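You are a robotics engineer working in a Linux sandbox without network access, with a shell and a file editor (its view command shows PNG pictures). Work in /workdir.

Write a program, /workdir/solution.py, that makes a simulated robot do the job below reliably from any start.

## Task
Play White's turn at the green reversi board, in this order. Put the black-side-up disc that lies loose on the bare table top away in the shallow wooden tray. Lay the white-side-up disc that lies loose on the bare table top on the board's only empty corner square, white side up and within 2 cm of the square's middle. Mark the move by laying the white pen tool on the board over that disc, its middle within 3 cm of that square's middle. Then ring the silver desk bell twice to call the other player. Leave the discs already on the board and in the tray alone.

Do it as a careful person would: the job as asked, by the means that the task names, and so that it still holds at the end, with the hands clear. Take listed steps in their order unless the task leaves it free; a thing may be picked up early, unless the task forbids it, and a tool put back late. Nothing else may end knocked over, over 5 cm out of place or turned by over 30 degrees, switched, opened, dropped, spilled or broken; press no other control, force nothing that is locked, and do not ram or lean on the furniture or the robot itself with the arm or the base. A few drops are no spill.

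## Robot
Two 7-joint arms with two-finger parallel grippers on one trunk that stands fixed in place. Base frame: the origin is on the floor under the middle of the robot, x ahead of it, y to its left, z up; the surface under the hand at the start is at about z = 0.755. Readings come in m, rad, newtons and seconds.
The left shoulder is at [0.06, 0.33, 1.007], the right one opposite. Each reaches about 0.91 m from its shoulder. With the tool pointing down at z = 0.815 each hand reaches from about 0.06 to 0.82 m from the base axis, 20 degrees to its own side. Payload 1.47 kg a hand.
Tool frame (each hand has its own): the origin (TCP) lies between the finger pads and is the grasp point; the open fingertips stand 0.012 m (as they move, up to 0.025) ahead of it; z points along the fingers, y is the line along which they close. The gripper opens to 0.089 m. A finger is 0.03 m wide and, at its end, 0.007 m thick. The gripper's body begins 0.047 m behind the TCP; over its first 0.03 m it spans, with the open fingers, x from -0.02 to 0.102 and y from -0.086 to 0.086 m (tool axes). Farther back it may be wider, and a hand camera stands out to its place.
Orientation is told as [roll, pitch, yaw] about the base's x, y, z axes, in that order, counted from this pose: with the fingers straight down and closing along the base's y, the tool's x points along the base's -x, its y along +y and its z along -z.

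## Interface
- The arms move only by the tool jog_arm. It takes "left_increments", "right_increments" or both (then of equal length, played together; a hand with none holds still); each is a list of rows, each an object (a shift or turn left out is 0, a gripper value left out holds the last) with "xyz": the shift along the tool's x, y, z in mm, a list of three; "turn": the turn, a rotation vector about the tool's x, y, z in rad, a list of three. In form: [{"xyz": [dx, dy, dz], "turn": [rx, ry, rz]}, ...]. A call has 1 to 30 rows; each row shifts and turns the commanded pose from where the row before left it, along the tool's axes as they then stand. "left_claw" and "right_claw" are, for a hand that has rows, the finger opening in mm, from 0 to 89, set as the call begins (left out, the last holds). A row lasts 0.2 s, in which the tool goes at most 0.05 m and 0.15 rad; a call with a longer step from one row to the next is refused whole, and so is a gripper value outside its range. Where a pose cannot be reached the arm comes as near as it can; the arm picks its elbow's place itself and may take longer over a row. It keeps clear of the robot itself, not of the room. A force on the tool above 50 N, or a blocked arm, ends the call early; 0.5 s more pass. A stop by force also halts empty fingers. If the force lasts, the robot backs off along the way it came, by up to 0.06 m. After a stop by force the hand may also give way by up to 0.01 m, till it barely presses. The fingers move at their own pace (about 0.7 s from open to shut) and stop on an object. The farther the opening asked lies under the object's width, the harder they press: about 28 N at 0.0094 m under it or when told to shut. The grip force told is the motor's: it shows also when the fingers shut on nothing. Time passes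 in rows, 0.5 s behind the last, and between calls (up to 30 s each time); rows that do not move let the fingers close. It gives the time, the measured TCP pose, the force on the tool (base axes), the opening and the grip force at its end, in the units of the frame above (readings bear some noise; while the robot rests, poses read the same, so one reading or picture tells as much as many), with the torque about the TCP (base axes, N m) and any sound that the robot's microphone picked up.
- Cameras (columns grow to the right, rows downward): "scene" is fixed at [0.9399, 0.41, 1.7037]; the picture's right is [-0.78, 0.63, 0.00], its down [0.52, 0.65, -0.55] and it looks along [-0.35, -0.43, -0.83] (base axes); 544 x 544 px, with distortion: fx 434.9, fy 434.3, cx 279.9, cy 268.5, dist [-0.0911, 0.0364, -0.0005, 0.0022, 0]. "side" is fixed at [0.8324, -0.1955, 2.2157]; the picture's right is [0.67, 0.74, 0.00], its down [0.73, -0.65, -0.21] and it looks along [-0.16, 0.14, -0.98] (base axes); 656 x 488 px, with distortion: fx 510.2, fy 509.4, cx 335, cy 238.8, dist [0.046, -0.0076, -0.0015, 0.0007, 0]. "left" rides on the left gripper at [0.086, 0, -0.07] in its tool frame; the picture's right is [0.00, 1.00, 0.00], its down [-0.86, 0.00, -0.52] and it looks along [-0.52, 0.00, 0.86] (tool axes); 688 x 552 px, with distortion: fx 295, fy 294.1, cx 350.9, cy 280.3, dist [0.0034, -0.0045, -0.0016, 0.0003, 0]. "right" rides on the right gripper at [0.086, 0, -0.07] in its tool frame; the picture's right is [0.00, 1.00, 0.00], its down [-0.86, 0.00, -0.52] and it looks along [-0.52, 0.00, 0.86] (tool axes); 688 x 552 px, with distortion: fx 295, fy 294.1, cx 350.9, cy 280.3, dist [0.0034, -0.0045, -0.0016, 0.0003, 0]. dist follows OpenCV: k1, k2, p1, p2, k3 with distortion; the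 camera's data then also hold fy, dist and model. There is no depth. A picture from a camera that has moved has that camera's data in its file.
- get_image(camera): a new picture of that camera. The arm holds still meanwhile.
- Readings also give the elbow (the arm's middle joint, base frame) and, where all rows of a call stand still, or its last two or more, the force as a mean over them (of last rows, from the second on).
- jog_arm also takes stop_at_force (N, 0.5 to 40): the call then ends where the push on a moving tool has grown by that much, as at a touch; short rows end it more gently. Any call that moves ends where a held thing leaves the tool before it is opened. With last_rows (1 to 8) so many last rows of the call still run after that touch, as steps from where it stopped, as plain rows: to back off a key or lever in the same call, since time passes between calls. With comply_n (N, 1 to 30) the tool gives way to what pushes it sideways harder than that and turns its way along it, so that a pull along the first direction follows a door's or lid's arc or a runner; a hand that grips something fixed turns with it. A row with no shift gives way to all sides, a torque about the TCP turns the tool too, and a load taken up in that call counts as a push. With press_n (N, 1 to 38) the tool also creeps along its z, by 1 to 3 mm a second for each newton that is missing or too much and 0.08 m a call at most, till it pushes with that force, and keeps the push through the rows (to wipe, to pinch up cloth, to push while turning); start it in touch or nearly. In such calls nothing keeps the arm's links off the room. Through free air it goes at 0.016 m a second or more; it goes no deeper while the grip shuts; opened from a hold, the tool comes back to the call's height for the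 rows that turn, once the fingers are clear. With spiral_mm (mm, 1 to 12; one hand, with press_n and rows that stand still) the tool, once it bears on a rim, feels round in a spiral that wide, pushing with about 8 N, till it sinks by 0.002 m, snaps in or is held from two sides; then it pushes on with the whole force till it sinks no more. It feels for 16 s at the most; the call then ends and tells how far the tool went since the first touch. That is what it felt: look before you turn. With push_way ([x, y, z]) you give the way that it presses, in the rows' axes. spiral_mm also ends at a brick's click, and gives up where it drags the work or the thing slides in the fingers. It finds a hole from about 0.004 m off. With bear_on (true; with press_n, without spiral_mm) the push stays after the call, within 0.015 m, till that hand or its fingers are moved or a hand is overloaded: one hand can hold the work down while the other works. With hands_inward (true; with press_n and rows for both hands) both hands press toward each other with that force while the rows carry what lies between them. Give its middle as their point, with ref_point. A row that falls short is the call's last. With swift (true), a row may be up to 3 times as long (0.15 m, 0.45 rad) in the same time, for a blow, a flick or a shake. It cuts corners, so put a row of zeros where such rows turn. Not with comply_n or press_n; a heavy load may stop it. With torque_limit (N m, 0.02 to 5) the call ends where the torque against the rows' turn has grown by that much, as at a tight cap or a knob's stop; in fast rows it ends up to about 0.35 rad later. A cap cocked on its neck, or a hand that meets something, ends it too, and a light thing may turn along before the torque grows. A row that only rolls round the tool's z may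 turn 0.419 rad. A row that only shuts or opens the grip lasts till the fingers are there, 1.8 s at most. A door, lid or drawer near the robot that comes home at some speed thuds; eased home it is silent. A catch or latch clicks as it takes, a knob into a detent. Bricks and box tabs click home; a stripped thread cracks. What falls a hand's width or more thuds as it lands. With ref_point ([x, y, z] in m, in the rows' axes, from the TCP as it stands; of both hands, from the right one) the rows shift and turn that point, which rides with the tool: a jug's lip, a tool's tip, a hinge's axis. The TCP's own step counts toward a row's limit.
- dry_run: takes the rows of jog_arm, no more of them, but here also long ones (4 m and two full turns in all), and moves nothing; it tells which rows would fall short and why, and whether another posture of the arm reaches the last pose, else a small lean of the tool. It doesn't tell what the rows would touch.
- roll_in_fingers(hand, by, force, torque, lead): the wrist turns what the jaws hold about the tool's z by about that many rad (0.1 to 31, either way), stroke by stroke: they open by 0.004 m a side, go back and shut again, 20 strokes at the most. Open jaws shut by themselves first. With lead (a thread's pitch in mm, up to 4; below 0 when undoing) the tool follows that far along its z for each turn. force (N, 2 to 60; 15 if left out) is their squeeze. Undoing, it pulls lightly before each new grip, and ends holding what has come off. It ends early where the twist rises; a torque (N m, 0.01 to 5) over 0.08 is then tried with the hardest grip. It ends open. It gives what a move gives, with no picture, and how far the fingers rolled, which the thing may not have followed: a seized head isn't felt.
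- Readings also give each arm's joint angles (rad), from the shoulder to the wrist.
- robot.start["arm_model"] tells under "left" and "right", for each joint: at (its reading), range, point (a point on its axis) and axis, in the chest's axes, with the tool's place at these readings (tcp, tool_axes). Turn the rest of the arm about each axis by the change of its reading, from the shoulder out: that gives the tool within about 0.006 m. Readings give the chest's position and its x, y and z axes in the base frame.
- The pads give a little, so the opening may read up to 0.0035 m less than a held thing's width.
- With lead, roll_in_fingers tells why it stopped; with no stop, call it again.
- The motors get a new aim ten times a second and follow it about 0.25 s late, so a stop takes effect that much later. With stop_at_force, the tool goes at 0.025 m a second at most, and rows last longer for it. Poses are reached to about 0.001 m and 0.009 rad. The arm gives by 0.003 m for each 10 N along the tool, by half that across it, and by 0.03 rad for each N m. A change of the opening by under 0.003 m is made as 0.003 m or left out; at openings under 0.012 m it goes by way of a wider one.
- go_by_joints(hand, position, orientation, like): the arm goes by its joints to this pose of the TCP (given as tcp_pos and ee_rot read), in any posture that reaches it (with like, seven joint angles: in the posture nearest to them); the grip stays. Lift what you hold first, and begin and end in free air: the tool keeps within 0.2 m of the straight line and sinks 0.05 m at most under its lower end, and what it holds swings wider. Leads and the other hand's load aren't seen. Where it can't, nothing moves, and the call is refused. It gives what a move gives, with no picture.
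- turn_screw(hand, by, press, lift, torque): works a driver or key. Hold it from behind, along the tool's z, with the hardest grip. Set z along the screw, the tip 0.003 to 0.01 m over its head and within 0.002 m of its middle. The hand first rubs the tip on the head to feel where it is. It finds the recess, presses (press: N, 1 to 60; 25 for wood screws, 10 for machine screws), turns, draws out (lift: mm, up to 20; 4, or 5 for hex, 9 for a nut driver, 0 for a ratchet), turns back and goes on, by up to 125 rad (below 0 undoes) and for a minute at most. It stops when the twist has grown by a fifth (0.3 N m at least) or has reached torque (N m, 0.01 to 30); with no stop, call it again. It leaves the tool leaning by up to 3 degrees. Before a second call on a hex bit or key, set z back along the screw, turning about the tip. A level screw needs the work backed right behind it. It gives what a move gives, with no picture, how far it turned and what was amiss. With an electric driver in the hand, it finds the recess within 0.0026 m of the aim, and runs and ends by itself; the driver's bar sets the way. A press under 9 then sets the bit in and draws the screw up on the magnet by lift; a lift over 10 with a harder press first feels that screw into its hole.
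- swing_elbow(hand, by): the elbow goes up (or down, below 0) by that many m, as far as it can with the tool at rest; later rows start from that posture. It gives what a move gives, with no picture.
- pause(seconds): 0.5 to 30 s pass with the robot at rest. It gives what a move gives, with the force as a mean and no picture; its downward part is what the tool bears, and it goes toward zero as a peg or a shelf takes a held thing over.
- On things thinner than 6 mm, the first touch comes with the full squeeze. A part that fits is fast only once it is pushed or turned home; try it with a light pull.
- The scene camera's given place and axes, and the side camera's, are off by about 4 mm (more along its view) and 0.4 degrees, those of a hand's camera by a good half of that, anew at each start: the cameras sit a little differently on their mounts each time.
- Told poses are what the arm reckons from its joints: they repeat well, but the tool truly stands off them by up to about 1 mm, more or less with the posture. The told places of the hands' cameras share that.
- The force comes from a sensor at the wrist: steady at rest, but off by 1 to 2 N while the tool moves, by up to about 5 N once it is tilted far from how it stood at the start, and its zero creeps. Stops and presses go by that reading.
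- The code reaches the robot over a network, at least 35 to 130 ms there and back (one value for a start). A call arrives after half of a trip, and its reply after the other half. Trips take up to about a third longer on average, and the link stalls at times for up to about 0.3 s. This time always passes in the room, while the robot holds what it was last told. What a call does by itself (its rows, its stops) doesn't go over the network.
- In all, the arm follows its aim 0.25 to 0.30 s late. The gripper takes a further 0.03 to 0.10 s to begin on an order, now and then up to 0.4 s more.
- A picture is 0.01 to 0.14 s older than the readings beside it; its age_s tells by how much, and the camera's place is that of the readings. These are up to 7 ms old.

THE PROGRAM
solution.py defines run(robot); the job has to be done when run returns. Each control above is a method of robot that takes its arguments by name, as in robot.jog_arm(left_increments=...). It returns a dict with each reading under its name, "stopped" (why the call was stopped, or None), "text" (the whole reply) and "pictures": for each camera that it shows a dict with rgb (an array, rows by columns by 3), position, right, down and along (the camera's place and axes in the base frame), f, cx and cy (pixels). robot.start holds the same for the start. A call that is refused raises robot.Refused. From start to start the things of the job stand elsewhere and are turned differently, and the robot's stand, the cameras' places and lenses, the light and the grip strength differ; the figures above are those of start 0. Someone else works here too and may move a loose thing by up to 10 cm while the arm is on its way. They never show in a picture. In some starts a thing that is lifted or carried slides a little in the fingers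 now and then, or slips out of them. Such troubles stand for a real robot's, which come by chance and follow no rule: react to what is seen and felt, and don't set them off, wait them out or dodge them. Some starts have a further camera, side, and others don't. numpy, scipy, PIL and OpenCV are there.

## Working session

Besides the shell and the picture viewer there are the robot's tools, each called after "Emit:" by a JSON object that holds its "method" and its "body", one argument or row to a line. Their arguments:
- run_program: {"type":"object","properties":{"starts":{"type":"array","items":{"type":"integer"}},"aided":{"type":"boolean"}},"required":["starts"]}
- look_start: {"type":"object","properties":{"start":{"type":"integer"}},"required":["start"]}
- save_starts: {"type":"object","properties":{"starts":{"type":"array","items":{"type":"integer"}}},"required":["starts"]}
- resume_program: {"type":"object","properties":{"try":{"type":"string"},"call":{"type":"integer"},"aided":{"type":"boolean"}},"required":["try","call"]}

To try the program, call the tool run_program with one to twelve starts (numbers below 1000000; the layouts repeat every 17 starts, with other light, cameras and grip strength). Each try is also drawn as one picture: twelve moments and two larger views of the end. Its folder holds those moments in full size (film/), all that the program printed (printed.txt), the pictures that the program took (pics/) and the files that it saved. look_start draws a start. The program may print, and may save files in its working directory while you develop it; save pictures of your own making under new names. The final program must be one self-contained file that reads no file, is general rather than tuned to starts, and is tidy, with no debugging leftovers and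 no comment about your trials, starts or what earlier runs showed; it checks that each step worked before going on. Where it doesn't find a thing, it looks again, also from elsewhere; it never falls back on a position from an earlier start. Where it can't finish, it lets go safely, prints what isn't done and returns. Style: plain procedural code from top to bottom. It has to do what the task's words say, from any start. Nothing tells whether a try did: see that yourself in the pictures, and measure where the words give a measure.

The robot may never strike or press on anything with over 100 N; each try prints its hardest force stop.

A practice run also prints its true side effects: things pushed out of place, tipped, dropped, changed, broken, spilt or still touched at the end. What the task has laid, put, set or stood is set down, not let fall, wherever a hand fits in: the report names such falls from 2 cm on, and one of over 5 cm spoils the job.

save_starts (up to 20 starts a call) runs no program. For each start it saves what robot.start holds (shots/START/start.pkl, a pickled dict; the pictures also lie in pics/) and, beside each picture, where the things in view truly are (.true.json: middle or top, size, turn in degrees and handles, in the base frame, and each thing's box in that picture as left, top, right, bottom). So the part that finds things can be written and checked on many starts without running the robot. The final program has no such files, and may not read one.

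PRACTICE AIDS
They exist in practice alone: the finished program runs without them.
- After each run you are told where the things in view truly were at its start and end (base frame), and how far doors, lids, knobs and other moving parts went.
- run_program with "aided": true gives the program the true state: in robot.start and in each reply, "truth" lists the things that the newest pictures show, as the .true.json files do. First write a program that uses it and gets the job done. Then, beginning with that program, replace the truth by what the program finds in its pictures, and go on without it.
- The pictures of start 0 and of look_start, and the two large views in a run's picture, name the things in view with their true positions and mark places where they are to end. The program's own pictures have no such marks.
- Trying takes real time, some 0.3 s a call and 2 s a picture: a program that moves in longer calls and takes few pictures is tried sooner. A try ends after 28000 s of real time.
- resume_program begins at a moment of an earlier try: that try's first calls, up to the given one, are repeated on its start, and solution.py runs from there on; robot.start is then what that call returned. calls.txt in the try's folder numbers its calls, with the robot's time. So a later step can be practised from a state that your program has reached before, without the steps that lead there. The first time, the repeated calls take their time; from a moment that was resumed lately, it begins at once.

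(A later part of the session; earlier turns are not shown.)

```bash
cd /workdir; sed -n 1,420p dev/main.py
```

```text
"""Plays White's turn at the reversi board: black disc, white disc, pen tool, desk bell.

Things are spotted in top views made from the cameras' pictures, measured from straight
above with a hand's camera, and picked up and set down by touch. A thing is a dict with its
kind, its middle (on the surface that it lies on) and its yaw. A pose is the TCP's place
followed by roll, pitch and yaw. Lengths are in metres, angles in radians.
"""
import cv2
import numpy as np
from scipy import ndimage, optimize, special
from scipy.spatial.transform import Rotation

# The things.
DISC_RADIUS, DISC_THICK = 0.017, 0.0064
SQUARE, FELT_HALF, WELL_HALF, BOARD_HALF, STAND_HALF = 0.042, 0.171, 0.173, 0.196, 0.264
STAND_HEIGHT, FELT_HEIGHT, RIM_HEIGHT = 0.031, 0.0535, 0.0595
TRAY_HALF, TRAY_INNER_HALF = np.array([0.080, 0.0475]), np.array([0.0755, 0.043])
TRAY_HEIGHT, TRAY_FLOOR = 0.018, 0.005
PEN_BODY_HALF, PEN_WIDTH, PEN_THICK = 0.047, 0.0125, 0.0114
PEN_BALANCE, PEN_MIDDLE = 0.009, 0.0205  # from the middle of the white body toward the tip
BELL_RADIUS, BELL_DOME, BELL_HEIGHT = 0.0425, 0.045, 0.063
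WIDTHS = {'black': 2 * DISC_RADIUS, 'white': 2 * DISC_RADIUS, 'pen': PEN_WIDTH}
OTHER_SIDE = {'black': 'white', 'white': 'black'}
NAMES = {'black': 'black disc', 'white': 'white disc', 'pen': 'pen tool', 'tray': 'tray',
         'bell': 'bell', 'board': "board's empty corner"}

# The robot.
SIDES = {'left': 1, 'right': -1}
SHOULDERS = {hand: np.array([0.06, 0.33 * side, 1.007]) for hand, side in SIDES.items()}
PARKING = {hand: np.array([0.34, 0.52 * side, 0.98]) for hand, side in SIDES.items()}
TOOL_DOWN = np.diag([-1.0, 1.0, -1.0])
FINGER_HALF_WIDTH, FINGER_THICK, WIDE_OPEN, CAMERA_BEHIND = 0.015, 0.007, 0.089, 0.086
REACH, WRIST_RANGE = 0.68, 2.6
CROSSING = 0.2  # how far past the middle a hand may work and stay clear of the parked other one
START_SURFACE = 0.755

# The way of working.
LOOK_HEIGHT, LOOK_AHEAD = 0.22, 0.06
GRASP_GAP, CARRY_GAP, RELEASE, TOUCH_FORCE = 0.008, 0.016, 0.005, 3
WORKSPACE_MIDDLE, WORKSPACE_HALF = np.array([0.57, 0.0]), np.array([0.45, 0.66])
VANTAGE_POINTS = [(0.40, 0.0), (0.62, -0.2), (0.62, 0.2), (0.35, 0.3), (0.35, -0.3)]
MEETING_PLACE, MEETING_HEIGHT = (0.40, 0.0), 0.18
RUN_UP = 0.21  # from how far off the pen is carried lengthwise to its place
MOST_SWELL = 0.001
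TRIES = 10

UP = np.array([0.0, 0.0, 1.0])


# ---------------------------------------------------------------- geometry

def heading(angle):
    """Level unit vector(s) at this angle from the base's x."""
    return np.stack([np.cos(angle), np.sin(angle), np.zeros_like(angle)], -1)


def about_z(angle):
    return Rotation.from_euler('z', angle).as_matrix()


def wrapped(angle):
    return (angle + np.pi) % (2 * np.pi) - np.pi


def at_height(point, z):
    return np.array([point[0], point[1], z])


def apart(a, b):
    """Distance between points, seen from above."""
    return np.hypot(a[..., 0] - b[..., 0], a[..., 1] - b[..., 1])


def local(thing, points):
    """Points in the axes of a thing."""
    return (points - thing['middle']) @ about_z(thing['yaw'])


def placed(thing, points):
    """Points that are given in the axes of a thing, in the base frame."""
    return thing['middle'] + np.asarray(points) @ about_z(thing['yaw']).T


def within(thing, half, points):
    """Which points lie in a rectangle round a thing's middle."""
    return np.all(np.abs(local(thing, points)[..., :2]) < half, axis=-1)


def grid(middle, z, half, step, yaw=0.0):
    """Level lattice of points round a middle."""
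    counts = np.round(np.broadcast_to(half, 2) / step)
    a, b = np.meshgrid(*[np.arange(-count, count + 1) * step for count in counts], indexing='ij')
    return at_height(middle, z) + a[..., None] * heading(yaw) + b[..., None] * heading(yaw + np.pi / 2)


def circle(radius, count):
    """Outline of a circle: points and outward normals."""
    normals = heading(np.arange(count) * 2 * np.pi / count)
    return radius * normals, normals


def rectangle(half, counts, span):
    """Outline of a rectangle, over that share of each side: points and outward normals."""
    points, normals = [], []
    for axis in (0, 1):
        for sign in (-1, 1):
            for share in ((np.arange(counts[axis]) + 0.5) / counts[axis] * 2 - 1) * span:
                normals.append(sign * np.eye(3)[axis])
                points.append(normals[-1] * half[axis] + np.eye(3)[1 - axis] * share * half[1 - axis])
    return np.array(points), np.array(normals)


# ---------------------------------------------------------------- pictures

def project(view, points):
    """Columns and rows at which a camera sees points; far off the picture if it doesn't."""
    ray = points - view['position']
    depth = np.maximum(ray @ view['along'], 1e-3)
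    x = np.clip(ray @ view['right'] / depth, -1.6, 1.6)
    y = np.clip(ray @ view['down'] / depth, -1.6, 1.6)
    k1, k2, p1, p2, k3 = view.get('dist', np.zeros(5))
    r2 = x * x + y * y
    gain = 1 + np.clip(r2 * (k1 + r2 * (k2 + r2 * k3)), -0.25, 0.25)
    column = view['cx'] + view['f'] * (x * gain + 2 * p1 * x * y + p2 * (r2 + 2 * x * x))
    row = view['cy'] + view.get('fy', view['f']) * (y * gain + p1 * (r2 + 2 * y * y) + 2 * p2 * x * y)
    return column, row


def on_level(view, point, z):
    """Where the line of sight through a point meets the level z."""
    ray = point - view['position']
    return at_height(view['position'] + ray * (z - view['position'][2]) / ray[2], z)


def make_view(picture, hidden):
    """A picture with the colour measures that the finders use; the `hidden` bodies are blanked."""
    view = dict(picture)
    for key in ('position', 'right', 'down', 'along'):
        view[key] = np.array(picture[key], float)
    rgb = cv2.GaussianBlur(np.asarray(picture['rgb'], np.float32), (0, 0), 0.7)
    blank = np.zeros(rgb.shape[:2], np.uint8)
    for corners in hidden:
        if np.any((corners - view['position']) @ view['along'] > 0):
            pixels = np.stack(project(view, corners), -1).round().astype(np.int32)
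            cv2.fillConvexPoly(blank, cv2.convexHull(pixels), 1)
    rgb[blank > 0] = np.nan
    red, green, blue = np.moveaxis(rgb + 12, -1, 0) / 267
    view['pale'] = np.log(blue / red)
    view['orange'] = -view['pale']
    view['felt'] = np.log(green / red * np.minimum(green / blue, 1))
    view['white'] = np.minimum(blue, 1.2 * red) ** 2 / red
    view['black'] = 1 - red
    view['dark'] = -np.minimum(red, 0.4)
    view['bright'] = green
    return view


def sample(view, measure, points):
    """A colour measure at points in space; NaN where they are out of sight."""
    column, row = (np.atleast_2d(c).astype(np.float32) for c in project(view, points))
    values = cv2.remap(np.ascontiguousarray(view[measure]), column, row, cv2.INTER_LINEAR,
                       borderMode=cv2.BORDER_CONSTANT, borderValue=np.nan)
    return values.reshape(points.shape[:-1])


def darkest(view, points):
    """The 'black' measure round each point, so that thin dark lines count in full."""
    return np.fmax.reduce([sample(view, 'black', points + nudge) for nudge in circle(0.0012, 5)[0]])


def typical(values, share=0.5):
    """Quantile of the values that were in sight."""
    values = values[np.isfinite(values)]
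    return float(np.quantile(values, share)) if values.size else np.nan


def shifted(top, offsets, step):
    """For each offset, what a top view shows that far from each of its cells."""
    cells = np.round(offsets[:, :2] / step).astype(int)
    pad = np.abs(cells).max()
    padded = np.pad(top, pad, constant_values=np.nan)
    rows, columns = top.shape
    return np.stack([padded[pad + i:pad + i + rows, pad + j:pad + j + columns] for i, j in cells])


def contrast(top, step, outline, inward, outward, share, yaw=0.0):
    """How much higher a top view is inside an outline than outside; that share may be weaker."""
    points, normals = (part @ about_z(yaw).T for part in outline)
    steps = shifted(top, points - inward * normals, step) - shifted(top, points + outward * normals, step)
    rank = int(share * len(points))
    return np.partition(np.nan_to_num(steps, nan=-1.0), rank, axis=0)[rank]


def fit_outline(view, measure, outline, heights, thing, reach, free_height=False):
    """Slides an upright thing's outline onto the edges at which a colour measure falls outward.

    `heights` are those of the outline on the near and on the far side. The outline may also swell
    a little, as bright things do in a picture. Gives the thing anew, with the share of the outline
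    that lies on a clear edge as its support.
    """
    middle, yaw = thing['middle'].copy(), thing['yaw']
    pixel = np.linalg.norm(middle - view['position']) / view['f']
    for reach in np.maximum(reach * np.array([1, 0.7, 0.45, 0.3, 0.2]), 3 * pixel):
        arms, normals = (part @ about_z(yaw).T for part in outline)
        points = middle + arms
        outward = ((points - view['position']) * normals).sum(1)
        points[:, 2] += np.where(outward < 0, *heights)
        steps = np.arange(-reach - 3 * pixel, reach + 3 * pixel, pixel / 4)
        profiles = sample(view, measure, points[:, None] + steps[:, None] * normals[:, None])
        falls = np.nan_to_num(-4 * ndimage.gaussian_filter1d(profiles, 2.5, axis=1, order=1))
        falls[:, np.abs(steps) > reach] = 0
        gaps, strength = steps[falls.argmax(1)], falls.max(1)
        clear = strength > max(0.25 * np.quantile(strength, 0.6), 0.008)
        depth = view['position'][2] - middle[2]
        rates = np.column_stack([normals[:, :2], np.cross(arms, normals)[:, 2] / 0.1,
                                 outward / depth * free_height])
        weights = trust = clear * strength / (strength.mean() + 1e-9)
        swell = 0.0
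        for spread in np.geomspace(reach, max(reach / 6, 0.5 * pixel), 6):
            change = np.linalg.solve(rates.T @ (weights[:, None] * rates) + 1e-3 * np.eye(4),
                                     rates.T @ (weights * (gaps - swell)))
            misses = gaps - rates @ change
            swell = np.clip(weights @ misses / (weights.sum() + 1e-9), -MOST_SWELL, MOST_SWELL)
            weights = trust / (1 + ((misses - swell) / spread) ** 2) ** 2
        if abs(change[3]) > 0.3 * depth:
            return dict(thing, support=0.0)
        middle += change[[0, 1, 3]]
        yaw += change[2] / 0.1
    return dict(thing, middle=middle, yaw=yaw, support=np.mean(clear & (np.abs(misses - swell) < 1.3 * pixel)))


# ---------------------------------------------------------------- the board

def square_middles(board):
    """The middles of the 8 by 8 squares; the board's x and y lead to the empty corner, the last."""
    return grid(board['middle'], board['middle'][2], 3.5 * SQUARE, SQUARE / 2, board['yaw'])[::2, ::2]


def empty_squares(view, board):
    """For each square, whether its middle shows green."""
    spots = np.vstack([circle(0.005, 4)[0], circle(0.010, 8)[0]]) + DISC_THICK / 2 * UP
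    felt = sample(view, 'felt', square_middles(board).reshape(-1, 1, 3) + spots)
    return (felt > 0.4).mean(1).reshape(8, 8) > 0.6


def felt_rectangle(view, z):
    """The largest green field as a view shows it on the level z: middle, yaw and side lengths."""
    step = 0.003
    points = grid(WORKSPACE_MIDDLE + [0.15, 0], z, WORKSPACE_HALF + [0.15, 0.1], step)
    green, bright = sample(view, 'felt', points) > 0.4, sample(view, 'bright', points)
    green = ndimage.binary_opening(green & (bright > 0.7 * typical(bright[green], 0.6)), np.ones((2, 2)))
    labels, count = ndimage.label(ndimage.maximum_filter(green, 11))
    if not count:
        return None
    largest = 1 + np.argmax(ndimage.sum(green, labels, np.arange(1, count + 1)))
    middle, sides, degrees = cv2.minAreaRect(points[green & (labels == largest)][:, :2].astype(np.float32))
    return at_height(middle, z), np.radians(degrees), np.array(sides) + step


def spot_board(view):
    """The board, if a view shows its whole width in a dark rim, with one empty corner."""
    z = START_SURFACE
    for _ in range(3):
        found = felt_rectangle(view, z)
        if found is None or not 0.24 < found[2].mean() < 0.46:
            return None
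        middle, yaw, sides = found
        middle = view['position'] + (middle - view['position']) * 2 * FELT_HALF / sides.mean()
        z = middle[2]
    board = {'kind': 'board', 'middle': middle, 'yaw': yaw}
    rim = placed(board, rectangle([(WELL_HALF + BOARD_HALF) / 2] * 2, (12, 12), 0.9)[0])
    corners = empty_squares(view, board)[[7, 0, 0, 7], [7, 7, 0, 0]]
    if np.ptp(sides) > 0.02 or not typical(sample(view, 'bright', rim), 0.7) < 0.35 or corners.sum() != 1:
        return None
    board['yaw'] += np.argmax(corners) * np.pi / 2
    return board


def measure_board(view, board):
    """The board anew, from the lines round its empty corner in a close view, or None."""
    pixel = (view['position'][2] - board['middle'][2]) / view['f']
    ridge = cv2.morphologyEx(np.nan_to_num(view['bright']), cv2.MORPH_BLACKHAT, np.ones((5, 5)))
    ridge *= ndimage.binary_erosion(view['felt'] > 0.4, iterations=2)
    across, along = np.meshgrid(np.arange(-1, 4) * SQUARE, np.arange(-SQUARE, 4 * SQUARE, 0.003))
    lines = np.column_stack([across.ravel(), along.ravel(), np.zeros(along.size)])
    lines = np.vstack([lines, lines[:, [1, 0, 2]]])
    pivot = np.array([2.5 * SQUARE, 2.5 * SQUARE, 0])
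    start = placed(board, pivot)
    ray = (view['position'] - start) / (view['position'][2] - start[2])

    def changed(change):
        yaw = board['yaw'] + change[3] / 0.1
        middle = start + [change[0], change[1], 0] + change[2] * 2 * ray - about_z(yaw) @ pivot
        return dict(board, middle=middle, yaw=yaw)

    def misfit(change):
        return -np.nan_to_num(sample(view, 'lines', placed(changed(change), lines))).mean()

    view = dict(view, lines=cv2.GaussianBlur(ridge, (0, 0), 0.002 / pixel))
    shifts = np.arange(-0.018, 0.0181, 0.003)
    best = min((np.array([x, y, z, 0.0]) for x in shifts for y in shifts for z in shifts[::2] * 0.8), key=misfit)
    for blur in (0.002, 0.0007):
        view['lines'] = cv2.GaussianBlur(ridge, (0, 0), blur / pixel)
        options = {'initial_simplex': np.vstack([best, best + blur * np.eye(4)]), 'xatol': 5e-5, 'fatol': 1}
        best = optimize.minimize(misfit, best, method='Nelder-Mead', options=options).x
    board = changed(best)
    edge, normals = rectangle([FELT_HALF] * 2, (16, 16), 1.0)
    near = edge[:, :2].min(1) > 2 * SQUARE
    inside, outside = (sample(view, 'felt', placed(board, (edge + gap * normals)[near])) for gap in (-0.008, 0.012))
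    sharp = misfit(best) < 2 * misfit(best + [0.006, 0.006, 0, 0])
    return board if sharp and typical(inside, 0.6) > 0.4 > typical(outside, 0.8) else None


# ---------------------------------------------------------------- spotting the other things

def disc_score(view, points, step, colour):
    """How much each cell looks like the middle of a disc with that side up (1: clearly)."""
    edge, points = circle(DISC_RADIUS, 16), points + 0.8 * DISC_THICK * UP
    score = contrast(sample(view, colour, points), step, edge, 0.006, 0.008, 0.2)
    if colour == 'black':  # its face may mirror a lamp, its edge stays dark
        score = np.maximum(score, contrast(darkest(view, points), step, edge, 0.001, 0.009, 0.2))
    return score / 0.3


def pen_score(view, points, step):
    """How much each cell looks like the middle of the pen's white body, and at what yaw."""
    top = sample(view, 'white', points + 0.7 * PEN_THICK * UP)
    sides, ends = rectangle([PEN_BODY_HALF, 0.0], (0, 6), 1.0), rectangle([0.04, 0.0], (1, 0), 0.0)
    yaws = np.arange(24) * np.pi / 24
    scores = np.stack([np.minimum(contrast(top, step, sides, 0.0, 0.019, 0.1, yaw),
                                  contrast(top, step, ends, 0.0, 0.042, 0.0, yaw)) for yaw in yaws])
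    return scores.max(0) / 0.2, yaws[scores.argmax(0)]


def tray_score(view, points, step):
    """How much each cell looks like the middle of the tray, and at what yaw."""
    top = sample(view, 'orange', points + 0.6 * TRAY_HEIGHT * UP)
    edge, yaws = rectangle(TRAY_HALF, (4, 6), 0.85), np.arange(18) * np.pi / 18
    scores = np.stack([contrast(top, step, edge, 0.009, 0.016, 0.15, yaw) for yaw in yaws])
    return scores.max(0) / 0.25, yaws[scores.argmax(0)]


def bell_score(view, points, step):
    """How much each cell looks like the bell: a black foot, a band that mirrors the table, a grey dome."""
    def ranked(measure, height, radius):
        ring = shifted(sample(view, measure, points + height * UP), circle(radius, 12)[0], step)
        return np.sort(np.nan_to_num(ring, nan=9.0), axis=0)

    foot = contrast(darkest(view, points + 0.004 * UP), step, circle(BELL_RADIUS, 24), 0.002, 0.012, 0.6)
    wood = ranked('pale', 0.0, BELL_RADIUS + 0.014)[3]
    band = ranked('pale', 0.02, BELL_RADIUS - 0.008)[3] - wood
    dome = ranked('pale', BELL_DOME, 0.015) - wood
    blue = np.maximum(dome[10], ranked('pale', BELL_DOME, 0.028)[10] - wood)
    shine = ranked('bright', BELL_DOME, 0.015)[3]
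    return np.min([foot / 0.25, (0.2 - band) / 0.15, dome[2] / 0.15, (0.95 - blue) / 0.2, shine / 0.15 - 1], axis=0)


def spot(kind, views, points, allowed):
    """Likely places of a thing among a lattice of points, by the votes of the views, the best first."""
    step = apart(points[0, 0], points[0, 1])
    votes, yaws, strongest = np.zeros((3, *points.shape[:2]))
    for view in views:
        if kind == 'pen':
            score, yaw = pen_score(view, points, step)
        elif kind == 'tray':
            score, yaw = tray_score(view, points, step)
        elif kind == 'bell':
            score, yaw = bell_score(view, points, step), 0.0
        else:
            score, yaw = disc_score(view, points, step, kind), 0.0
        score = np.tanh(np.maximum(score, 0))
        votes += ndimage.gaussian_filter(ndimage.maximum_filter(score, 5), 1) + 0.2 * score
        yaws, strongest = np.where(score > strongest, yaw, yaws), np.maximum(score, strongest)
    peaks = (votes == ndimage.maximum_filter(votes, 9)) & (votes > 0.25) & allowed
    return [{'kind': kind, 'middle': points[peaks][i], 'yaw': yaws[peaks][i]} for i in np.argsort(-votes[peaks])]


# ---------------------------------------------------------------- measuring them from close by

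def fit_disc(view, rough, squash=1.0):
    """Fits a disc's face, as a circle or squashed along the disc's x."""
    points, normals = circle(DISC_RADIUS, 48)
    normals = normals / [squash, 1, 1]
    outline = points * [squash, 1, 1], normals / np.linalg.norm(normals, axis=1, keepdims=True)
    fits = [fit_outline(view, measure, outline, (DISC_THICK / 2, DISC_THICK), rough, 0.008)
            for measure in (['dark', 'black'] if rough['kind'] == 'black' else ['white'])]
    return dict(max(fits, key=lambda fit: fit['support']), squash=squash)


def measure_disc(view, rough):
    """The disc from its outline, an oval if it leans, or None if no disc with that side up is there."""
    disc = fit_disc(view, rough)
    if disc['support'] < 0.68:
        ovals = [fit_disc(view, dict(rough, yaw=yaw), 0.78) for yaw in np.arange(4) * np.pi / 4]
        disc = max(ovals, key=lambda oval: oval['support'])
        if disc['support'] < 0.8:
            return None
    ring = circle(1.0, 24)[0] * [disc['squash'], 1, 1]
    edge, face = (placed(disc, radius * ring + DISC_THICK * UP) for radius in (DISC_RADIUS - 0.0015, 0.012))
    dark_edge = typical(darkest(view, edge), 0.4) > np.clip(typical(sample(view, 'black', face)) + 0.1, 0.48, 0.65)
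    if rough['kind'] == 'black':
        return disc if dark_edge else None
    return disc if not dark_edge and typical(sample(view, 'white', face), 0.2) > 0.4 else None


def measure_pen(view, rough):
    """The pen from the sides and ends of its white body, or None; its x leads to the tip."""
    pen = dict(rough)
    for reach in (0.009, 0.003):
        sides = rectangle([0.9 * PEN_BODY_HALF, PEN_WIDTH / 2], (0, 24), 1.0)
        pen = fit_outline(view, 'white', sides, (0.0, PEN_THICK), pen, reach)
        back = grid(pen['middle'], pen['middle'][2] + PEN_THICK, (0.1, 0.004), 0.001, pen['yaw'])
        strip = sample(view, 'white', back)
        full, partly = ndimage.uniform_filter1d(np.nan_to_num([strip.min(1), strip.max(1)]), 9)
        cells, half = np.arange(60, 141), round(1000 * PEN_BODY_HALF)
        steps = [full[cells + sign * (half - 4)] - full[cells + sign * (half + 4)] for sign in (-1, 1)]
        best = np.argmax(sum(steps) + np.minimum(*steps))
        pen['middle'] = placed(pen, [(cells[best] - 100) / 1000, 0, 0])
    lanes = grid(pen['middle'], pen['middle'][2] + 0.007, (0.04, 0.012), 0.004, pen['yaw'])
    right, body, left = sample(view, 'white', lanes[:, ::3]).T
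```

```bash
cd /workdir; sed -n 420,800p dev/main.py
```

```text
    right, body, left = sample(view, 'white', lanes[:, ::3]).T
    stands_out = typical(body - np.fmax(left, right), 0.6) > 0.2 and typical(sample(view, 'pale', lanes[:, 3])) < 0.25
    if pen['support'] < 0.45 or np.minimum(*steps)[best] < 0.05 or not stands_out:
        return None
    if partly[cells[best] - half - 8] > partly[cells[best] + half + 8]:
        pen['yaw'] += np.pi
    return pen


def measure_tray(view, rough):
    """The tray from the inner edge of its rim, or None."""
    edge = rectangle(TRAY_INNER_HALF, (12, 20), 0.75)
    tray = fit_outline(view, 'orange', edge, (TRAY_HEIGHT, TRAY_HEIGHT), rough, 0.012, free_height=True)
    return tray if tray['support'] > 0.8 and abs(tray['middle'][2] - rough['middle'][2]) < 0.025 else None


def measure_bell(view, rough):
    """The bell from the outline of its foot, or None."""
    bell = fit_outline(view, 'black', circle(BELL_RADIUS, 64), (0.0, 0.004), rough, 0.009)
    return bell if bell['support'] > 0.55 else None


MEASURES = {'black': measure_disc, 'white': measure_disc, 'pen': measure_pen,
            'tray': measure_tray, 'bell': measure_bell}


# ---------------------------------------------------------------- what is known of the table

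def resting_discs(job):
    """The discs that are to stay where they are: on the board, in the tray, or waiting for their step."""
    played = [{'kind': 'played', 'middle': middle} for middle in square_middles(job['board'])[~job['board']['empty']]]
    return played + job.get('tray', {}).get('discs', []) + job['waiting']


def near_any(things, radius, points):
    """Which points lie within a radius of any of these things' middles."""
    near = np.zeros(points.shape[:-1], bool)
    for thing in things:
        near |= apart(points, thing['middle']) < radius
    return near


def ground(job, points):
    """Height of the table, the stand, the board, the tray, their discs or the bell under each point."""
    height = np.zeros(points.shape[:-1])
    if 'bell' in job:
        height[apart(points, job['bell']['middle']) < BELL_RADIUS] = BELL_HEIGHT
    if 'tray' in job:
        height[within(job['tray'], TRAY_HALF, points)] = TRAY_HEIGHT
        height[within(job['tray'], TRAY_INNER_HALF, points)] = TRAY_FLOOR
    for half, level in ((STAND_HALF, STAND_HEIGHT), (BOARD_HALF, RIM_HEIGHT), (WELL_HALF, FELT_HEIGHT)):
        height[within(job['board'], half, points)] = level
    return job['table'] + height + DISC_THICK * near_any(resting_discs(job), DISC_RADIUS, points)


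def level_of(job, thing):
    """Height of the surface that a thing lies or stands on."""
    if thing['kind'] not in WIDTHS:
        return job['table']
    return ground(job, grid(thing['middle'], 0.0, 0.003, 0.003)).max()


def possible(job, kind, points):
    """Which points a thing may be at: on the bare table or, once gripped, anywhere but where a like disc rests."""
    if kind not in WIDTHS:
        return ~within(job['board'], STAND_HALF, points)
    if not job['gripped']:
        return ground(job, points) == job['table']
    alike = [disc for disc in resting_discs(job) if kind in OTHER_SIDE and disc['kind'] in (kind, 'played')]
    return ~near_any(alike, 0.02, points)


def search_area(job, kind, middle, half):
    """A lattice on the surfaces round a middle, and where on it the thing may be."""
    points = grid(middle, job['table'], half, 0.003)
    if kind in WIDTHS:
        points[..., 2] = ndimage.maximum_filter(ground(job, points), 5)
    return points, possible(job, kind, points)


def observe(job, view, rough):
    """The thing that a close view shows at or near a rough place, or None."""
    kind = rough['kind']
    likely = spot(kind, [view], *search_area(job, kind, rough['middle'], 0.2))[:4]
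    for candidate in sorted(likely, key=lambda thing: apart(thing['middle'], rough['middle'])):
        thing = MEASURES[kind](view, candidate)
        if thing is not None and possible(job, kind, thing['middle'][None])[0]:
            return dict(thing, middle=on_level(view, thing['middle'], level_of(job, thing)), view=view)
    return None


def room_map(job, view, middle, level, own=None):
    """A function that gives the least distance of an outline from what stands up from a level.

    What stands up is the known furniture, and whatever doesn't look like the wood round it,
    save for the thing `own`.
    """
    step, half = 0.001, 0.11
    points = grid(middle, level + 0.8 * DISC_THICK, half, step)
    heights, pale = ground(job, points), sample(view, 'pale', points)
    wood = (np.abs(heights - level) < 0.003) & ~within(job['board'], BOARD_HALF, points)
    strange = wood & ((pale > typical(pale[wood], 0.4) + 0.22) | (sample(view, 'black', points) > 0.75))
    if own is not None and own['kind'] == 'pen':
        strange &= ~within(own, (0.1, PEN_WIDTH / 2 + 0.003), points)
    elif own is not None:
        strange &= apart(points, own['middle']) > DISC_RADIUS + 0.003
    blocked = ndimage.binary_opening(strange) | (heights > level + 0.003)
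    blocked[[0, -1], :] = blocked[:, [0, -1]] = True
    room = step * (ndimage.distance_transform_edt(~blocked) - ndimage.distance_transform_edt(blocked))

    def least_room(outlines):
        cells = np.moveaxis(outlines[..., :2] - points[0, 0, :2], -1, 0) / step
        gaps = ndimage.map_coordinates(room, cells, order=1, mode='nearest')
        return -0.0015 * special.logsumexp(-gaps / 0.0015, axis=-1)

    return least_room


def finger_prints(opening):
    """The outer faces of both fingers, seen from above, in the hand's level axes."""
    return rectangle([FINGER_HALF_WIDTH * 7 / 6, opening / 2 + FINGER_THICK], (0, 7), 1.0)[0]


# ---------------------------------------------------------------- moving

def fingertip(opening):
    """How far the fingertips stand ahead of the TCP."""
    return np.interp(opening, [0.0, 0.03, 0.045, 0.055, 0.07, 0.089], [0.025, 0.025, 0.0238, 0.0222, 0.0187, 0.0124])


def tool_axes(pose):
    return Rotation.from_euler('xyz', pose[3:]).as_matrix() @ TOOL_DOWN


def measured_pose(job, hand):
    return np.concatenate([job['now'][hand + '_tcp_pos'], job['now'][hand + '_ee_rot']])


def gripper_bodies(job):
    """Corners of the convex parts of both grippers."""
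    bodies = []
    for hand in SIDES:
        pose, inner = measured_pose(job, hand), job['now'][hand + '_width'] / 2 - 0.001
        tip = fingertip(2 * inner)
        finger = np.array([(0.0, 0.001), (0.009, 0.001), (0.0, -0.045), (0.019, -0.045)]) + (inner, tip)
        link = [(inner, tip - 0.04), (inner + 0.021, tip - 0.036), (0.004, -0.055), (0.07, -0.06)]
        parts = [[(x, sign * y, z) for x in (-0.016, 0.016) for y, z in part]
                 for part in (finger, link) for sign in (-1, 1)]
        parts.append([(x, y, -0.046) for x in (-0.02, 0.028) for y in (-0.08, 0.08)])
        bodies += [pose[:3] + np.array(part) @ tool_axes(pose).T for part in parts]
    return bodies


def follow(job, hand, waypoints, step=0.04, opening=None, **limits):
    """Leads a hand along straight lines through poses; True if it got to the last."""
    path = [job['aim'][hand]]
    for waypoint in waypoints:
        way = waypoint - path[-1]
        count = np.ceil(max(np.linalg.norm(way[:3]) / step, np.abs(way[3:]).sum() / 0.135, 1))
        path += list(np.linspace(path[-1], waypoint, int(count) + 1)[1:])
    if opening is not None:
        limits[hand + '_claw'] = 1000 * opening
    for first in range(1, len(path), 30):
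        rows, pose = [], job['aim'][hand]
        for goal in path[first:first + 30]:
            axes = tool_axes(pose)
            rows.append({'xyz': (1000 * axes.T @ (goal - pose)[:3]).tolist(),
                         'turn': Rotation.from_matrix(axes.T @ tool_axes(goal)).as_rotvec().tolist()})
            pose = goal
        job['now'] = job['robot'].jog_arm(**{hand + '_increments': rows}, **limits)
        job['clicks'] += str(job['now'].get('heard')).count('click')
        miss = wrapped(measured_pose(job, hand) - pose)
        arrived = not job['now']['stopped'] and np.linalg.norm(miss[:3]) < 0.003 and np.abs(miss[3:]).max() < 0.03
        job['aim'][hand] = pose + (0.3 if arrived else 1.0) * miss
        if not arrived:
            return False
    return True


def move(job, hand, position, yaw=None, pitch=0.0, **options):
    yaw = job['aim'][hand][5] if yaw is None else yaw
    return follow(job, hand, [np.array([*position, 0.0, pitch, yaw])], **options)


def grip(job, hand, opening):
    job['now'] = job['robot'].jog_arm(**{hand + '_increments': [{}], hand + '_claw': 1000 * opening})


def holds(job, hand, kind):
    return abs(job['now'][hand + '_width'] - WIDTHS[kind]) < 0.004 and job['now'][hand + '_grip_force'] > 3


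def bearing(hand, position):
    """Direction of a place from a shoulder."""
    return np.arctan2(position[1] - SHOULDERS[hand][1], position[0] - SHOULDERS[hand][0])


def nearer_hand(position):
    return min(SIDES, key=lambda hand: apart(position, SHOULDERS[hand]))


def other_hand(hand):
    return 'left' if hand == 'right' else 'right'


def in_range(hand, points):
    """Which points a hand can work at."""
    return (apart(points, SHOULDERS[hand]) < REACH + 0.14) & (SIDES[hand] * points[..., 1] > -CROSSING)


def wrist_angle(job, hand, position, yaw):
    """About where the arm's last joint would stand with the hand at this place and yaw."""
    aim = job['aim'][hand]
    swing = bearing(hand, position) - bearing(hand, aim)
    return job['now'][hand + '_joint angles'][6] + SIDES[hand] * (yaw - aim[5] - swing)


def unwound(job, hand, position, yaw):
    """This yaw, give or take whole turns, such that the last joint is nearest to its middle."""
    angle = wrist_angle(job, hand, position, yaw)
    return yaw + SIDES[hand] * (wrapped(angle) - angle)


def strain(job, hand, position, yaw):
    """How far beyond its safe range the last joint would stand."""
    return max(abs(wrapped(wrist_angle(job, hand, position, yaw))) - WRIST_RANGE, 0.0)


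def easy_yaw(job, hand, position):
    """The yaw nearest to the present one that leaves the last joint room at this place."""
    yaw = job['aim'][hand][5]
    angle = wrist_angle(job, hand, position, yaw)
    return yaw + SIDES[hand] * (np.clip(angle, 0.3 - WRIST_RANGE, WRIST_RANGE - 0.3) - angle)


def travel(job, hand, position, yaw=None):
    """Goes straight up to where nothing is in the way, then over to a place, opening the hand."""
    aim, clear = job['aim'][hand], min(position[2], job['table'] + LOOK_HEIGHT)
    if aim[2] < clear - 0.02:
        move(job, hand, at_height(aim, clear), pitch=aim[4])
    yaw = easy_yaw(job, hand, position) if yaw is None else unwound(job, hand, position, yaw)
    move(job, hand, position, yaw, opening=WIDE_OPEN)


def park(job, hand):
    if np.linalg.norm(job['aim'][hand][:3] - PARKING[hand]) > 0.01:
        travel(job, hand, PARKING[hand])


# ---------------------------------------------------------------- looking

def take_view(job, camera):
    picture = job['robot'].get_image(camera=camera)['pictures'][camera]
    if camera in job['offsets']:
        offset = about_z(job['aim'][camera][5]) @ job['offsets'][camera]
        picture = dict(picture, position=picture['position'] + offset)
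    return make_view(picture, gripper_bodies(job))


def look_down(job, hand, point, yaw=None):
    """A view of a point from nearly straight above, with the other hand out of the way."""
    park(job, other_hand(hand))
    if yaw is None:
        far = apart(point, SHOULDERS[hand]) > REACH - 0.03
        yaw = bearing(hand, point) + np.pi if far else easy_yaw(job, hand, point)
    position = at_height(point, job['table'] + LOOK_HEIGHT) + (CAMERA_BEHIND - LOOK_AHEAD) * heading(yaw)
    position -= max(apart(position, SHOULDERS[hand]) - REACH, 0) * heading(bearing(hand, position))
    travel(job, hand, position, yaw)
    return take_view(job, hand)


def wide_views(job, anew=False):
    """Yields sets of views: the first pictures (unless anew), new ones with the hands parked, then from elsewhere."""
    if not anew:
        yield job['first views']
    for hand in SIDES:
        park(job, hand)
    yield [take_view(job, camera) for camera in job['robot'].start['pictures']]
    for point in np.array(VANTAGE_POINTS):
        hand = nearer_hand(point)
        park(job, other_hand(hand))
        views = []
        for turn in (-2.0, 0.0, 2.0):
            position = at_height(point, job['table'] + LOOK_HEIGHT + 0.08)
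            travel(job, hand, position, bearing(hand, point) + np.pi + turn)
            views.append(take_view(job, hand))
        yield views


def inspect(job, hand, rough, yaw=None):
    """Looks down at a thing, following it, till it is seen twice at one place; None if it isn't."""
    hand = hand or nearer_hand(rough['middle'])
    for _ in range(TRIES):
        if not in_range(hand, rough['middle']):
            break
        thing = observe(job, look_down(job, hand, rough['middle'], yaw), rough)
        if thing is None or 'view' in rough and apart(thing['middle'], rough['middle']) < 0.002:
            return thing
        rough = thing
    return None


def likely_places(job, kinds, hand, near):
    """Yields rough things to inspect, the likeliest first, looking farther afield as it goes on."""
    if near is not None:
        for middle in (near, *(near + circle(0.1, 3)[0])):
            yield from ({'kind': kind, 'middle': middle} for kind in kinds)
    for views in wide_views(job, anew=near is not None):
        for kind in kinds:
            points, allowed = search_area(job, kind, WORKSPACE_MIDDLE, WORKSPACE_HALF)
            allowed &= np.any([in_range(one, points) for one in ([hand] if hand else SIDES)], axis=0)
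            yield from spot(kind, views, points, allowed)[:3]


def find(job, kind, hand=None, near=None):
    """Finds and measures a thing: near a place if one is given, else or then all over the table.

    A disc that has been gripped may have fallen, so it is also looked for with its other side up.
    """
    kinds = [kind, OTHER_SIDE[kind]] if kind in OTHER_SIDE and job['gripped'] else [kind]
    for rough in likely_places(job, kinds, hand, near):
        thing = inspect(job, hand, rough)
        if thing is not None:
            return thing
    raise RuntimeError(f'the {NAMES[kind]} was not found')


def calibrate(job, hand, thing):
    """Notes how far a hand's camera sits off its told place, from opposite views of a thing at rest."""
    yaw = job['aim'][hand][5]
    angle = wrist_angle(job, hand, thing['middle'], yaw)
    yaw += SIDES[hand] * (np.copysign(np.pi / 2, angle) - angle)
    seen = [inspect(job, hand, thing, yaw + turn) for turn in (0, np.pi, 0)]
    if None not in seen:
        first, opposite, last = (one['middle'] for one in seen)
        if apart(first, last) < 0.002 and apart(first, opposite) < 0.025:
            job['offsets'][hand] = at_height(opposite - first, 0.0) / 2 @ about_z(yaw)


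def find_board(job):
    """Finds the board, measures it at its empty corner and notes which squares are empty."""
    for views in wide_views(job):
        spotted = [(view, spot_board(view)) for view in views]
        spotted = [(view, board) for view, board in spotted if board is not None]
        for _, rough in spotted:
            job['table'] = rough['middle'][2] - FELT_HEIGHT
            corner = square_middles(rough)[6, 6]
            close = look_down(job, nearer_hand(corner), corner)
            board = measure_board(close, rough)
            if board is not None and empty_squares(close, board)[7, 7]:
                empty = np.any([empty_squares(*pair) for pair in [*spotted, (close, board)]], axis=0)
                job['board'], job['table'] = dict(board, empty=empty), board['middle'][2] - FELT_HEIGHT
                return
    raise RuntimeError(f"the {NAMES['board']} was not found")


# ---------------------------------------------------------------- picking up, carrying, setting down

def grip_point(thing):
    return placed(thing, [PEN_BALANCE if thing['kind'] == 'pen' else 0.0, 0, 0])


def yaw_at(place, thing, yaw):
    """The yaw at a place of a hand that has grasped a thing at this yaw."""
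    return place['yaw'] + (np.pi * round((yaw - thing['yaw']) / np.pi) if thing['kind'] == 'pen' else 0.0)


def plan_grasp(job, hand, thing, place, failed):
    """The hand's yaw and its shift off the thing's grip point that leave the fingers most room, and that room."""
    least_room = room_map(job, thing['view'], thing['middle'], thing['middle'][2], thing)
    prints = finger_prints(WIDTHS[thing['kind']] + 2 * GRASP_GAP)
    prints = np.vstack([prints, prints * [1, 0.8, 1]])
    point, now = grip_point(thing), job['aim'][hand][5]
    yaws = thing['yaw'] + np.array([0, np.pi]) if thing['kind'] == 'pen' else now + np.arange(36) * np.pi / 18
    grasps = [(yaw, shift, least_room(placed({'middle': point, 'yaw': yaw}, prints + [shift, 0, 0])))
              for yaw in yaws for shift in (0.0, -0.007, 0.007)]

    def merit(grasp):
        yaw, shift, room = grasp
        repeats = sum(abs(wrapped(2 * (yaw - old))) < 0.8 for old in failed)
        strains = strain(job, hand, point, yaw) + strain(job, hand, place['middle'], yaw_at(place, thing, yaw))
```

```bash
cd /workdir; sed -n 800,1130p dev/main.py
```

```text
        strains = strain(job, hand, point, yaw) + strain(job, hand, place['middle'], yaw_at(place, thing, yaw))
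        return (min(room, 0.01) - 0.3 * abs(shift) - 0.004 * repeats - 0.2 * strains
                - 0.0003 * abs(unwound(job, hand, point, yaw) - now))

    return max(grasps, key=merit)


def unmoved(thing, seen):
    """Whether a thing is seen again near enough to where it was for its planned grasp to hold."""
    turned = thing['kind'] == 'pen' and abs(wrapped(seen['yaw'] - thing['yaw'])) > 0.13
    return apart(seen['middle'], thing['middle']) < 0.012 and not turned


def still_there(job, hand, thing):
    """Whether the lowered hand's camera shows the thing where it was measured."""
    view = take_view(job, hand)
    if thing['kind'] == 'pen':
        fits = [measure_pen(view, thing)]
    else:
        whole = fit_outline(view, 'pale', circle(DISC_RADIUS, 48), (0.0, DISC_THICK), thing, 0.008)
        fits = [fit_disc(view, thing), whole]
    return any(fit is not None and fit['support'] > 0.45 and apart(fit['middle'], thing['middle']) < 0.008
               for fit in fits)


def feel_down(job, hand, position, level):
    """Lowers the fingertips to a little under a level till they, or what they hold, touch."""
    tip = fingertip(job['now'][hand + '_width'])
    move(job, hand, at_height(position, level + tip - 0.012), step=0.003, stop_at_force=TOUCH_FORCE)
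    return job['now'][hand + '_tcp_pos'][2] - tip


def pick_up(job, hand, thing, yaw, shift, wary):
    """Grasps a thing by its sides and lifts it a little; True if it is held.

    If wary, it gives up where the pictures on the way down don't show the thing in its place.
    """
    kind, level = thing['kind'], thing['middle'][2]
    position = grip_point(thing) + shift * heading(yaw)
    highest = max(level, ground(job, grid(position, 0.0, (0.021, 0.036), 0.003, yaw)).max())
    over = at_height(position, max(level + 0.055, highest + 0.04))
    if not move(job, hand, over, unwound(job, hand, over, yaw), opening=WIDTHS[kind] + 2 * GRASP_GAP):
        return False
    if wary and not still_there(job, hand, thing):
        return False
    touched = feel_down(job, hand, position, level)
    if touched > (level if wary else highest + 0.012) + 0.012 or wary and not still_there(job, hand, thing):
        return False
    if level == job['table'] and wary and not job['gripped']:
        job['table'] = level = touched
    height = max(touched, level - 0.002) + fingertip(WIDTHS[kind]) + 0.001
    move(job, hand, at_height(position, height))
    grip(job, hand, 0.0)
    job['gripped'] = True
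    if holds(job, hand, kind):
        move(job, hand, at_height(position, height + 0.012))
    if holds(job, hand, kind):
        return True
    let_go(job, hand)
    return False


def carry(job, hand, kind, position, yaw):
    """Carries a thing low over what is in the way, so that it can't fall far; True if it got there.

    Discs clear the other loose things. The pen, if it starts over the bare table, is tilted to follow the steps.
    """
    start, goal = job['aim'][hand], np.array([*position, 0.0, 0.0, unwound(job, hand, position, yaw)])
    count = max(apart(start, goal) / 0.02, abs(goal[5] - start[5]) / 0.135)
    path = np.linspace(start, goal, int(count) + 2)
    half, lowest = ((0.085, 0.025), 0.0) if kind == 'pen' else ((0.03, 0.035), PEN_THICK)
    outline = grid([0, 0], 0.0, half, 0.005).reshape(-1, 3)
    below = np.array([ground(job, pose[:3] + outline @ about_z(pose[5]).T) for pose in path])
    pitches = np.linspace(-0.4, 0.4, 17) if kind == 'pen' and below[0].max() == job['table'] else np.zeros(1)
    below = np.maximum(ndimage.maximum_filter1d(below, 3, axis=0), job['table'] + lowest)
    heights = (below[:, None] + np.outer(np.tan(pitches), outline[:, 0])).max(2)
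    heights += CARRY_GAP + fingertip(WIDTHS[kind]) / np.cos(pitches)
    path[:, 2], path[:, 4] = heights.min(1), pitches[heights.argmin(1)]
    return follow(job, hand, path) and holds(job, hand, kind)


def let_go(job, hand):
    """Sets down by touch what the hand holds, right where it is, and opens just clear of it; True if it did."""
    width, position = job['now'][hand + '_width'], job['aim'][hand][:3]
    if width < 0.004 or job['now'][hand + '_grip_force'] < 3:
        return False
    feel_down(job, hand, position, ground(job, position[None])[0])
    if job['now'][hand + '_width'] < 0.004:
        return False
    grip(job, hand, width + RELEASE)
    return True


def facing(job, hand, gap):
    """The pose of a hand that points at the other one, with its fingertips that far from the meeting place."""
    side = SIDES[hand]
    position = at_height(MEETING_PLACE, job['table'] + MEETING_HEIGHT)
    position[1] += side * (fingertip(2 * DISC_RADIUS) + gap)
    return np.array([*position, side * np.pi / 2, side * np.pi / 4, unwound(job, hand, position, np.pi)])


def turn_over(job, giver, shift, point):
    """Passes a held disc to the other hand, which so has its other side up, and sets it down at a point."""
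    taker, opening = other_hand(giver), 2 * (DISC_RADIUS + GRASP_GAP)
    poses = {hand: [facing(job, hand, gap) for gap in (0.12, -0.003)] for hand in SIDES}
    for hand in (giver, taker):
        poses[hand].insert(0, poses[hand][0] * [1, 1, 1, 0, 0, 1])
    poses[giver][-1][:3] -= shift * tool_axes(poses[giver][-1])[:, 0]
    move(job, giver, at_height(job['aim'][giver], poses[giver][0][2]))
    if follow(job, giver, poses[giver]) and follow(job, taker, poses[taker][:-1], opening=opening):
        if follow(job, taker, poses[taker][-1:], step=0.005, stop_at_force=2 * TOUCH_FORCE):
            grip(job, taker, 0.0)
    keeper = taker if holds(job, taker, 'white') else giver
    grip(job, other_hand(keeper), opening)
    follow(job, other_hand(keeper), poses[other_hand(keeper)][1::-1])
    park(job, other_hand(keeper))
    follow(job, keeper, poses[keeper][1::-1])
    carry(job, keeper, 'white', point, easy_yaw(job, keeper, point))
    let_go(job, keeper)


def lay_down(job, hand, kind, place, yaw, shift):
    """Carries a held thing to its place; True if it was set down there.

    The pen is lined up first and crosses the edges lengthwise, so that it can't fall in close beside one.
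    """
    stops = [place['middle'] + shift * heading(yaw)]
    if kind == 'pen':
        lead = np.clip(-local(place, job['aim'][hand][:3])[0], 0.0, RUN_UP)
        stops.insert(0, stops[0] - lead * heading(place['yaw']))
    arrived = all(carry(job, hand, kind, stop, yaw) for stop in stops)
    return let_go(job, hand) and arrived


def bring(job, hand, kind, survey_place, is_in_place):
    """Takes a loose thing to its place, anew if it is moved or slips, till it is seen there.

    A place has the middle at which the thing's grip point is to lie, and the yaw of the pen or of the hand.
    A thing that has fallen into its place is picked up again and set down, if the fingers fit in.
    """
    thing = find(job, kind, hand)
    origin, place, failed, unconfirmed = thing['middle'], None, [], None
    for _ in range(TRIES):
        if hand not in job['offsets']:
            calibrate(job, hand, thing)
        place = place or survey_place(job, hand)
        yaw, shift, _ = plan_grasp(job, hand, thing, place, failed)
        seen, near, laid = inspect(job, hand, thing, yaw), thing['middle'], False
        if seen is None:
            failed.append(yaw)
        elif unmoved(thing, seen):
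            wary = unconfirmed is None or apart(unconfirmed, seen['middle']) > 0.004
            if pick_up(job, hand, seen, yaw, shift, wary):
                if kind == 'white' and seen['kind'] == 'black':
                    turn_over(job, hand, shift, origin)
                    near = origin
                else:
                    laid = lay_down(job, hand, kind, place, yaw_at(place, seen, yaw), shift)
                    near = job['aim'][hand][:3]
                failed, unconfirmed, place = [], None, None if laid else place
            else:
                failed, unconfirmed = failed + [yaw] * (not wary), seen['middle']
        thing = find(job, kind, hand, near)
        if (laid or failed or plan_grasp(job, hand, thing, place, [])[2] < 0) and is_in_place(job, thing):
            job['gripped'] = False
            return thing
    raise RuntimeError(f'the {NAMES[kind]} did not get to its place')


# ---------------------------------------------------------------- the steps

def note_tray(job, tray):
    """Keeps a measured tray, with the middles of the discs that lie in it."""
    points = grid(tray['middle'], job['table'] + TRAY_FLOOR, 0.12, 0.003)
    inside = within(tray, TRAY_HALF - DISC_RADIUS, points)
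    discs = [measure_disc(tray['view'], rough)
             for colour in ('black', 'white') for rough in spot(colour, [tray['view']], points, inside)]
    job['tray'] = dict(tray, discs=[disc for disc in discs if disc is not None])


def roomiest_spot(job, hand):
    """The place in the tray with most room for a disc between the fingers."""
    tray = job['tray']
    yaws = tray['yaw'] + np.arange(4) * np.pi / 2
    least_room = room_map(job, tray['view'], tray['middle'], job['table'] + TRAY_FLOOR)
    prints = np.vstack([finger_prints(2 * DISC_RADIUS + RELEASE), circle(DISC_RADIUS, 24)[0]])
    spots = grid(tray['middle'], 0.0, TRAY_INNER_HALF - DISC_RADIUS, 0.0005, tray['yaw']).reshape(-1, 3)
    merits = np.array([least_room(spots[:, None] + prints @ about_z(yaw).T)
                       - 0.2 * strain(job, hand, tray['middle'], yaw)
                       - 0.0003 * abs(wrapped(yaw - job['aim'][hand][5])) for yaw in yaws])
    which, where = np.unravel_index(merits.argmax(), merits.shape)
    return {'middle': spots[where], 'yaw': yaws[which]}


def tray_place(job, hand):
    """A free spot in the tray, measured at the hand's yaw for it, so that what is left of the offset cancels."""
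    yaw = roomiest_spot(job, hand)['yaw']
    note_tray(job, inspect(job, hand, job['tray'], yaw) or find(job, 'tray', hand, job['tray']['middle']))
    return roomiest_spot(job, hand)


def is_in_tray(job, disc):
    """Whether a disc lies inside the tray's walls, and not on one of the other discs."""
    tray = observe(job, disc['view'], job['tray'])
    if tray is None or near_any(job['tray']['discs'], 1.6 * DISC_RADIUS, disc['middle']):
        return False
    return within(tray, TRAY_HALF - DISC_RADIUS, disc['middle'])


def update_board(job, view):
    job['board'] = measure_board(view, job['board']) or job['board']


def corner_edges(job):
    """The ways along both edges from the empty corner, that with more empty squares first."""
    empty, yaw = job['board']['empty'], job['board']['yaw']
    edges = [(np.cumprod(empty[::-1, 7]).sum(), yaw + np.pi), (np.cumprod(empty[7, ::-1]).sum(), yaw - np.pi / 2)]
    return [way for _, way in sorted(edges, reverse=True)]


def corner_place(job, hand):
    """The corner square, a little off the rim, with the fingers closing along an edge."""
    corner = square_middles(job['board'])[7, 7]
    options = [(way, way + sign * np.pi / 2) for way in corner_edges(job) for sign in (-1, 1)]
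    way, yaw = min(options, key=lambda option: strain(job, hand, corner, option[1]))
    update_board(job, look_down(job, hand, corner, yaw))
    return {'middle': square_middles(job['board'])[7, 7] + 0.006 * heading(way), 'yaw': yaw}


def off_corner(job, point):
    """How far a point is off the corner square's middle, along the board's axes."""
    return local(job['board'], point)[:2] - 3.5 * SQUARE


def is_on_corner(job, disc):
    """Whether a disc lies white side up near the corner square's middle, and doesn't lean on the rim."""
    update_board(job, disc['view'])
    off = off_corner(job, disc['middle'])
    clear_of_rim = off.max() < WELL_HALF - 3.5 * SQUARE - DISC_RADIUS
    return disc['kind'] == 'white' and np.linalg.norm(off) < 0.014 and clear_of_rim


def pen_place(job, hand):
    """The pen with its tip inward, on the disc and the rim, along the edge that leads away from the arm."""
    corner = square_middles(job['board'])[7, 7]
    way = max(corner_edges(job), key=lambda way: np.cos(way - bearing(hand, corner)))
    return {'middle': corner - (0.004 + PEN_MIDDLE - PEN_BALANCE) * heading(way), 'yaw': way}


def is_over_disc(job, pen):
    """Whether the pen's middle is near the square's, its body crosses the disc, and the disc is still there."""
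    update_board(job, pen['view'])
    if np.linalg.norm(off_corner(job, placed(pen, [PEN_MIDDLE, 0, 0]))) > 0.02:
        return False
    disc = fit_disc(pen['view'], job['laid disc'])
    if disc['support'] < 0.35 or np.linalg.norm(off_corner(job, disc['middle'])) > 0.018:
        raise RuntimeError('the white disc is no longer seen on its square')
    return within(pen, (PEN_BODY_HALF, 0.01), disc['middle'])


def look_round(job):
    pictures = job['robot'].start['pictures'].values()
    job['first views'] = [make_view(picture, gripper_bodies(job)) for picture in pictures]
    find_board(job)
    job['bell'] = find(job, 'bell')
    note_tray(job, find(job, 'tray'))


def put_black_disc_away(job):
    job['waiting'] = [find(job, 'white')]
    disc = bring(job, nearer_hand(job['tray']['middle']), 'black', tray_place, is_in_tray)
    job['tray']['discs'].append(disc)
    job['waiting'] = []


def lay_white_disc(job):
    hand = nearer_hand(square_middles(job['board'])[7, 7])
    job['laid disc'] = bring(job, hand, 'white', corner_place, is_on_corner)
    job['board']['empty'][7, 7] = False


def lay_pen(job):
    bring(job, nearer_hand(square_middles(job['board'])[7, 7]), 'pen', pen_place, is_over_disc)


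def ring_bell(job):
    """Presses the plunger with shut fingers till it has been heard twice; looks again after a miss."""
    hand = nearer_hand(job['bell']['middle'])
    job['clicks'] = 0
    for force in (4, 6, 8, 10):
        bell = find(job, 'bell', hand, job['bell']['middle'])
        yaw = unwound(job, hand, bell['middle'], bearing(hand, bell['middle']) + np.pi)
        pitch = max(apart(bell['middle'], SHOULDERS[hand]) - REACH - 0.01, 0) / 0.24  # leaning out reaches farther
        top = bell['middle'] + BELL_HEIGHT * UP - fingertip(0) * tool_axes([0, 0, 0, 0, pitch, yaw])[:, 2]
        move(job, hand, job['aim'][hand][:3], yaw, pitch, opening=0.0)
        while move(job, hand, top + 0.016 * UP, yaw, pitch) and job['clicks'] < 2:
            before = job['clicks']
            move(job, hand, top - 0.014 * UP, yaw, pitch, step=0.002, stop_at_force=force)
            if job['clicks'] == before:
                break
        move(job, hand, top + 0.06 * UP, yaw, pitch)
        if job['clicks'] >= 2:
            return
    raise RuntimeError(f"the bell was heard {job['clicks']} times")


STEPS = [('find the board, the bell and the tray', look_round),
         ('put the black disc in the tray', put_black_disc_away),
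         ('lay the white disc on the empty corner', lay_white_disc),
         ('lay the pen tool over the white disc', lay_pen),
         ('ring the bell twice', ring_bell)]


def run(robot):
    job = {'robot': robot, 'now': robot.start, 'table': START_SURFACE, 'offsets': {},
           'waiting': [], 'gripped': False, 'clicks': 0}
    job['aim'] = {hand: measured_pose(job, hand) for hand in SIDES}
    for number, (_, step) in enumerate(STEPS):
        try:
            step(job)
        except (RuntimeError, robot.Refused) as trouble:
            print(f'Stopped: {trouble}. Not done: ' + '; '.join(name for name, _ in STEPS[number:]) + '.')
            break
    else:
        print("White's turn is played.")
    for hand in SIDES:
        let_go(job, hand)
        park(job, hand)
```

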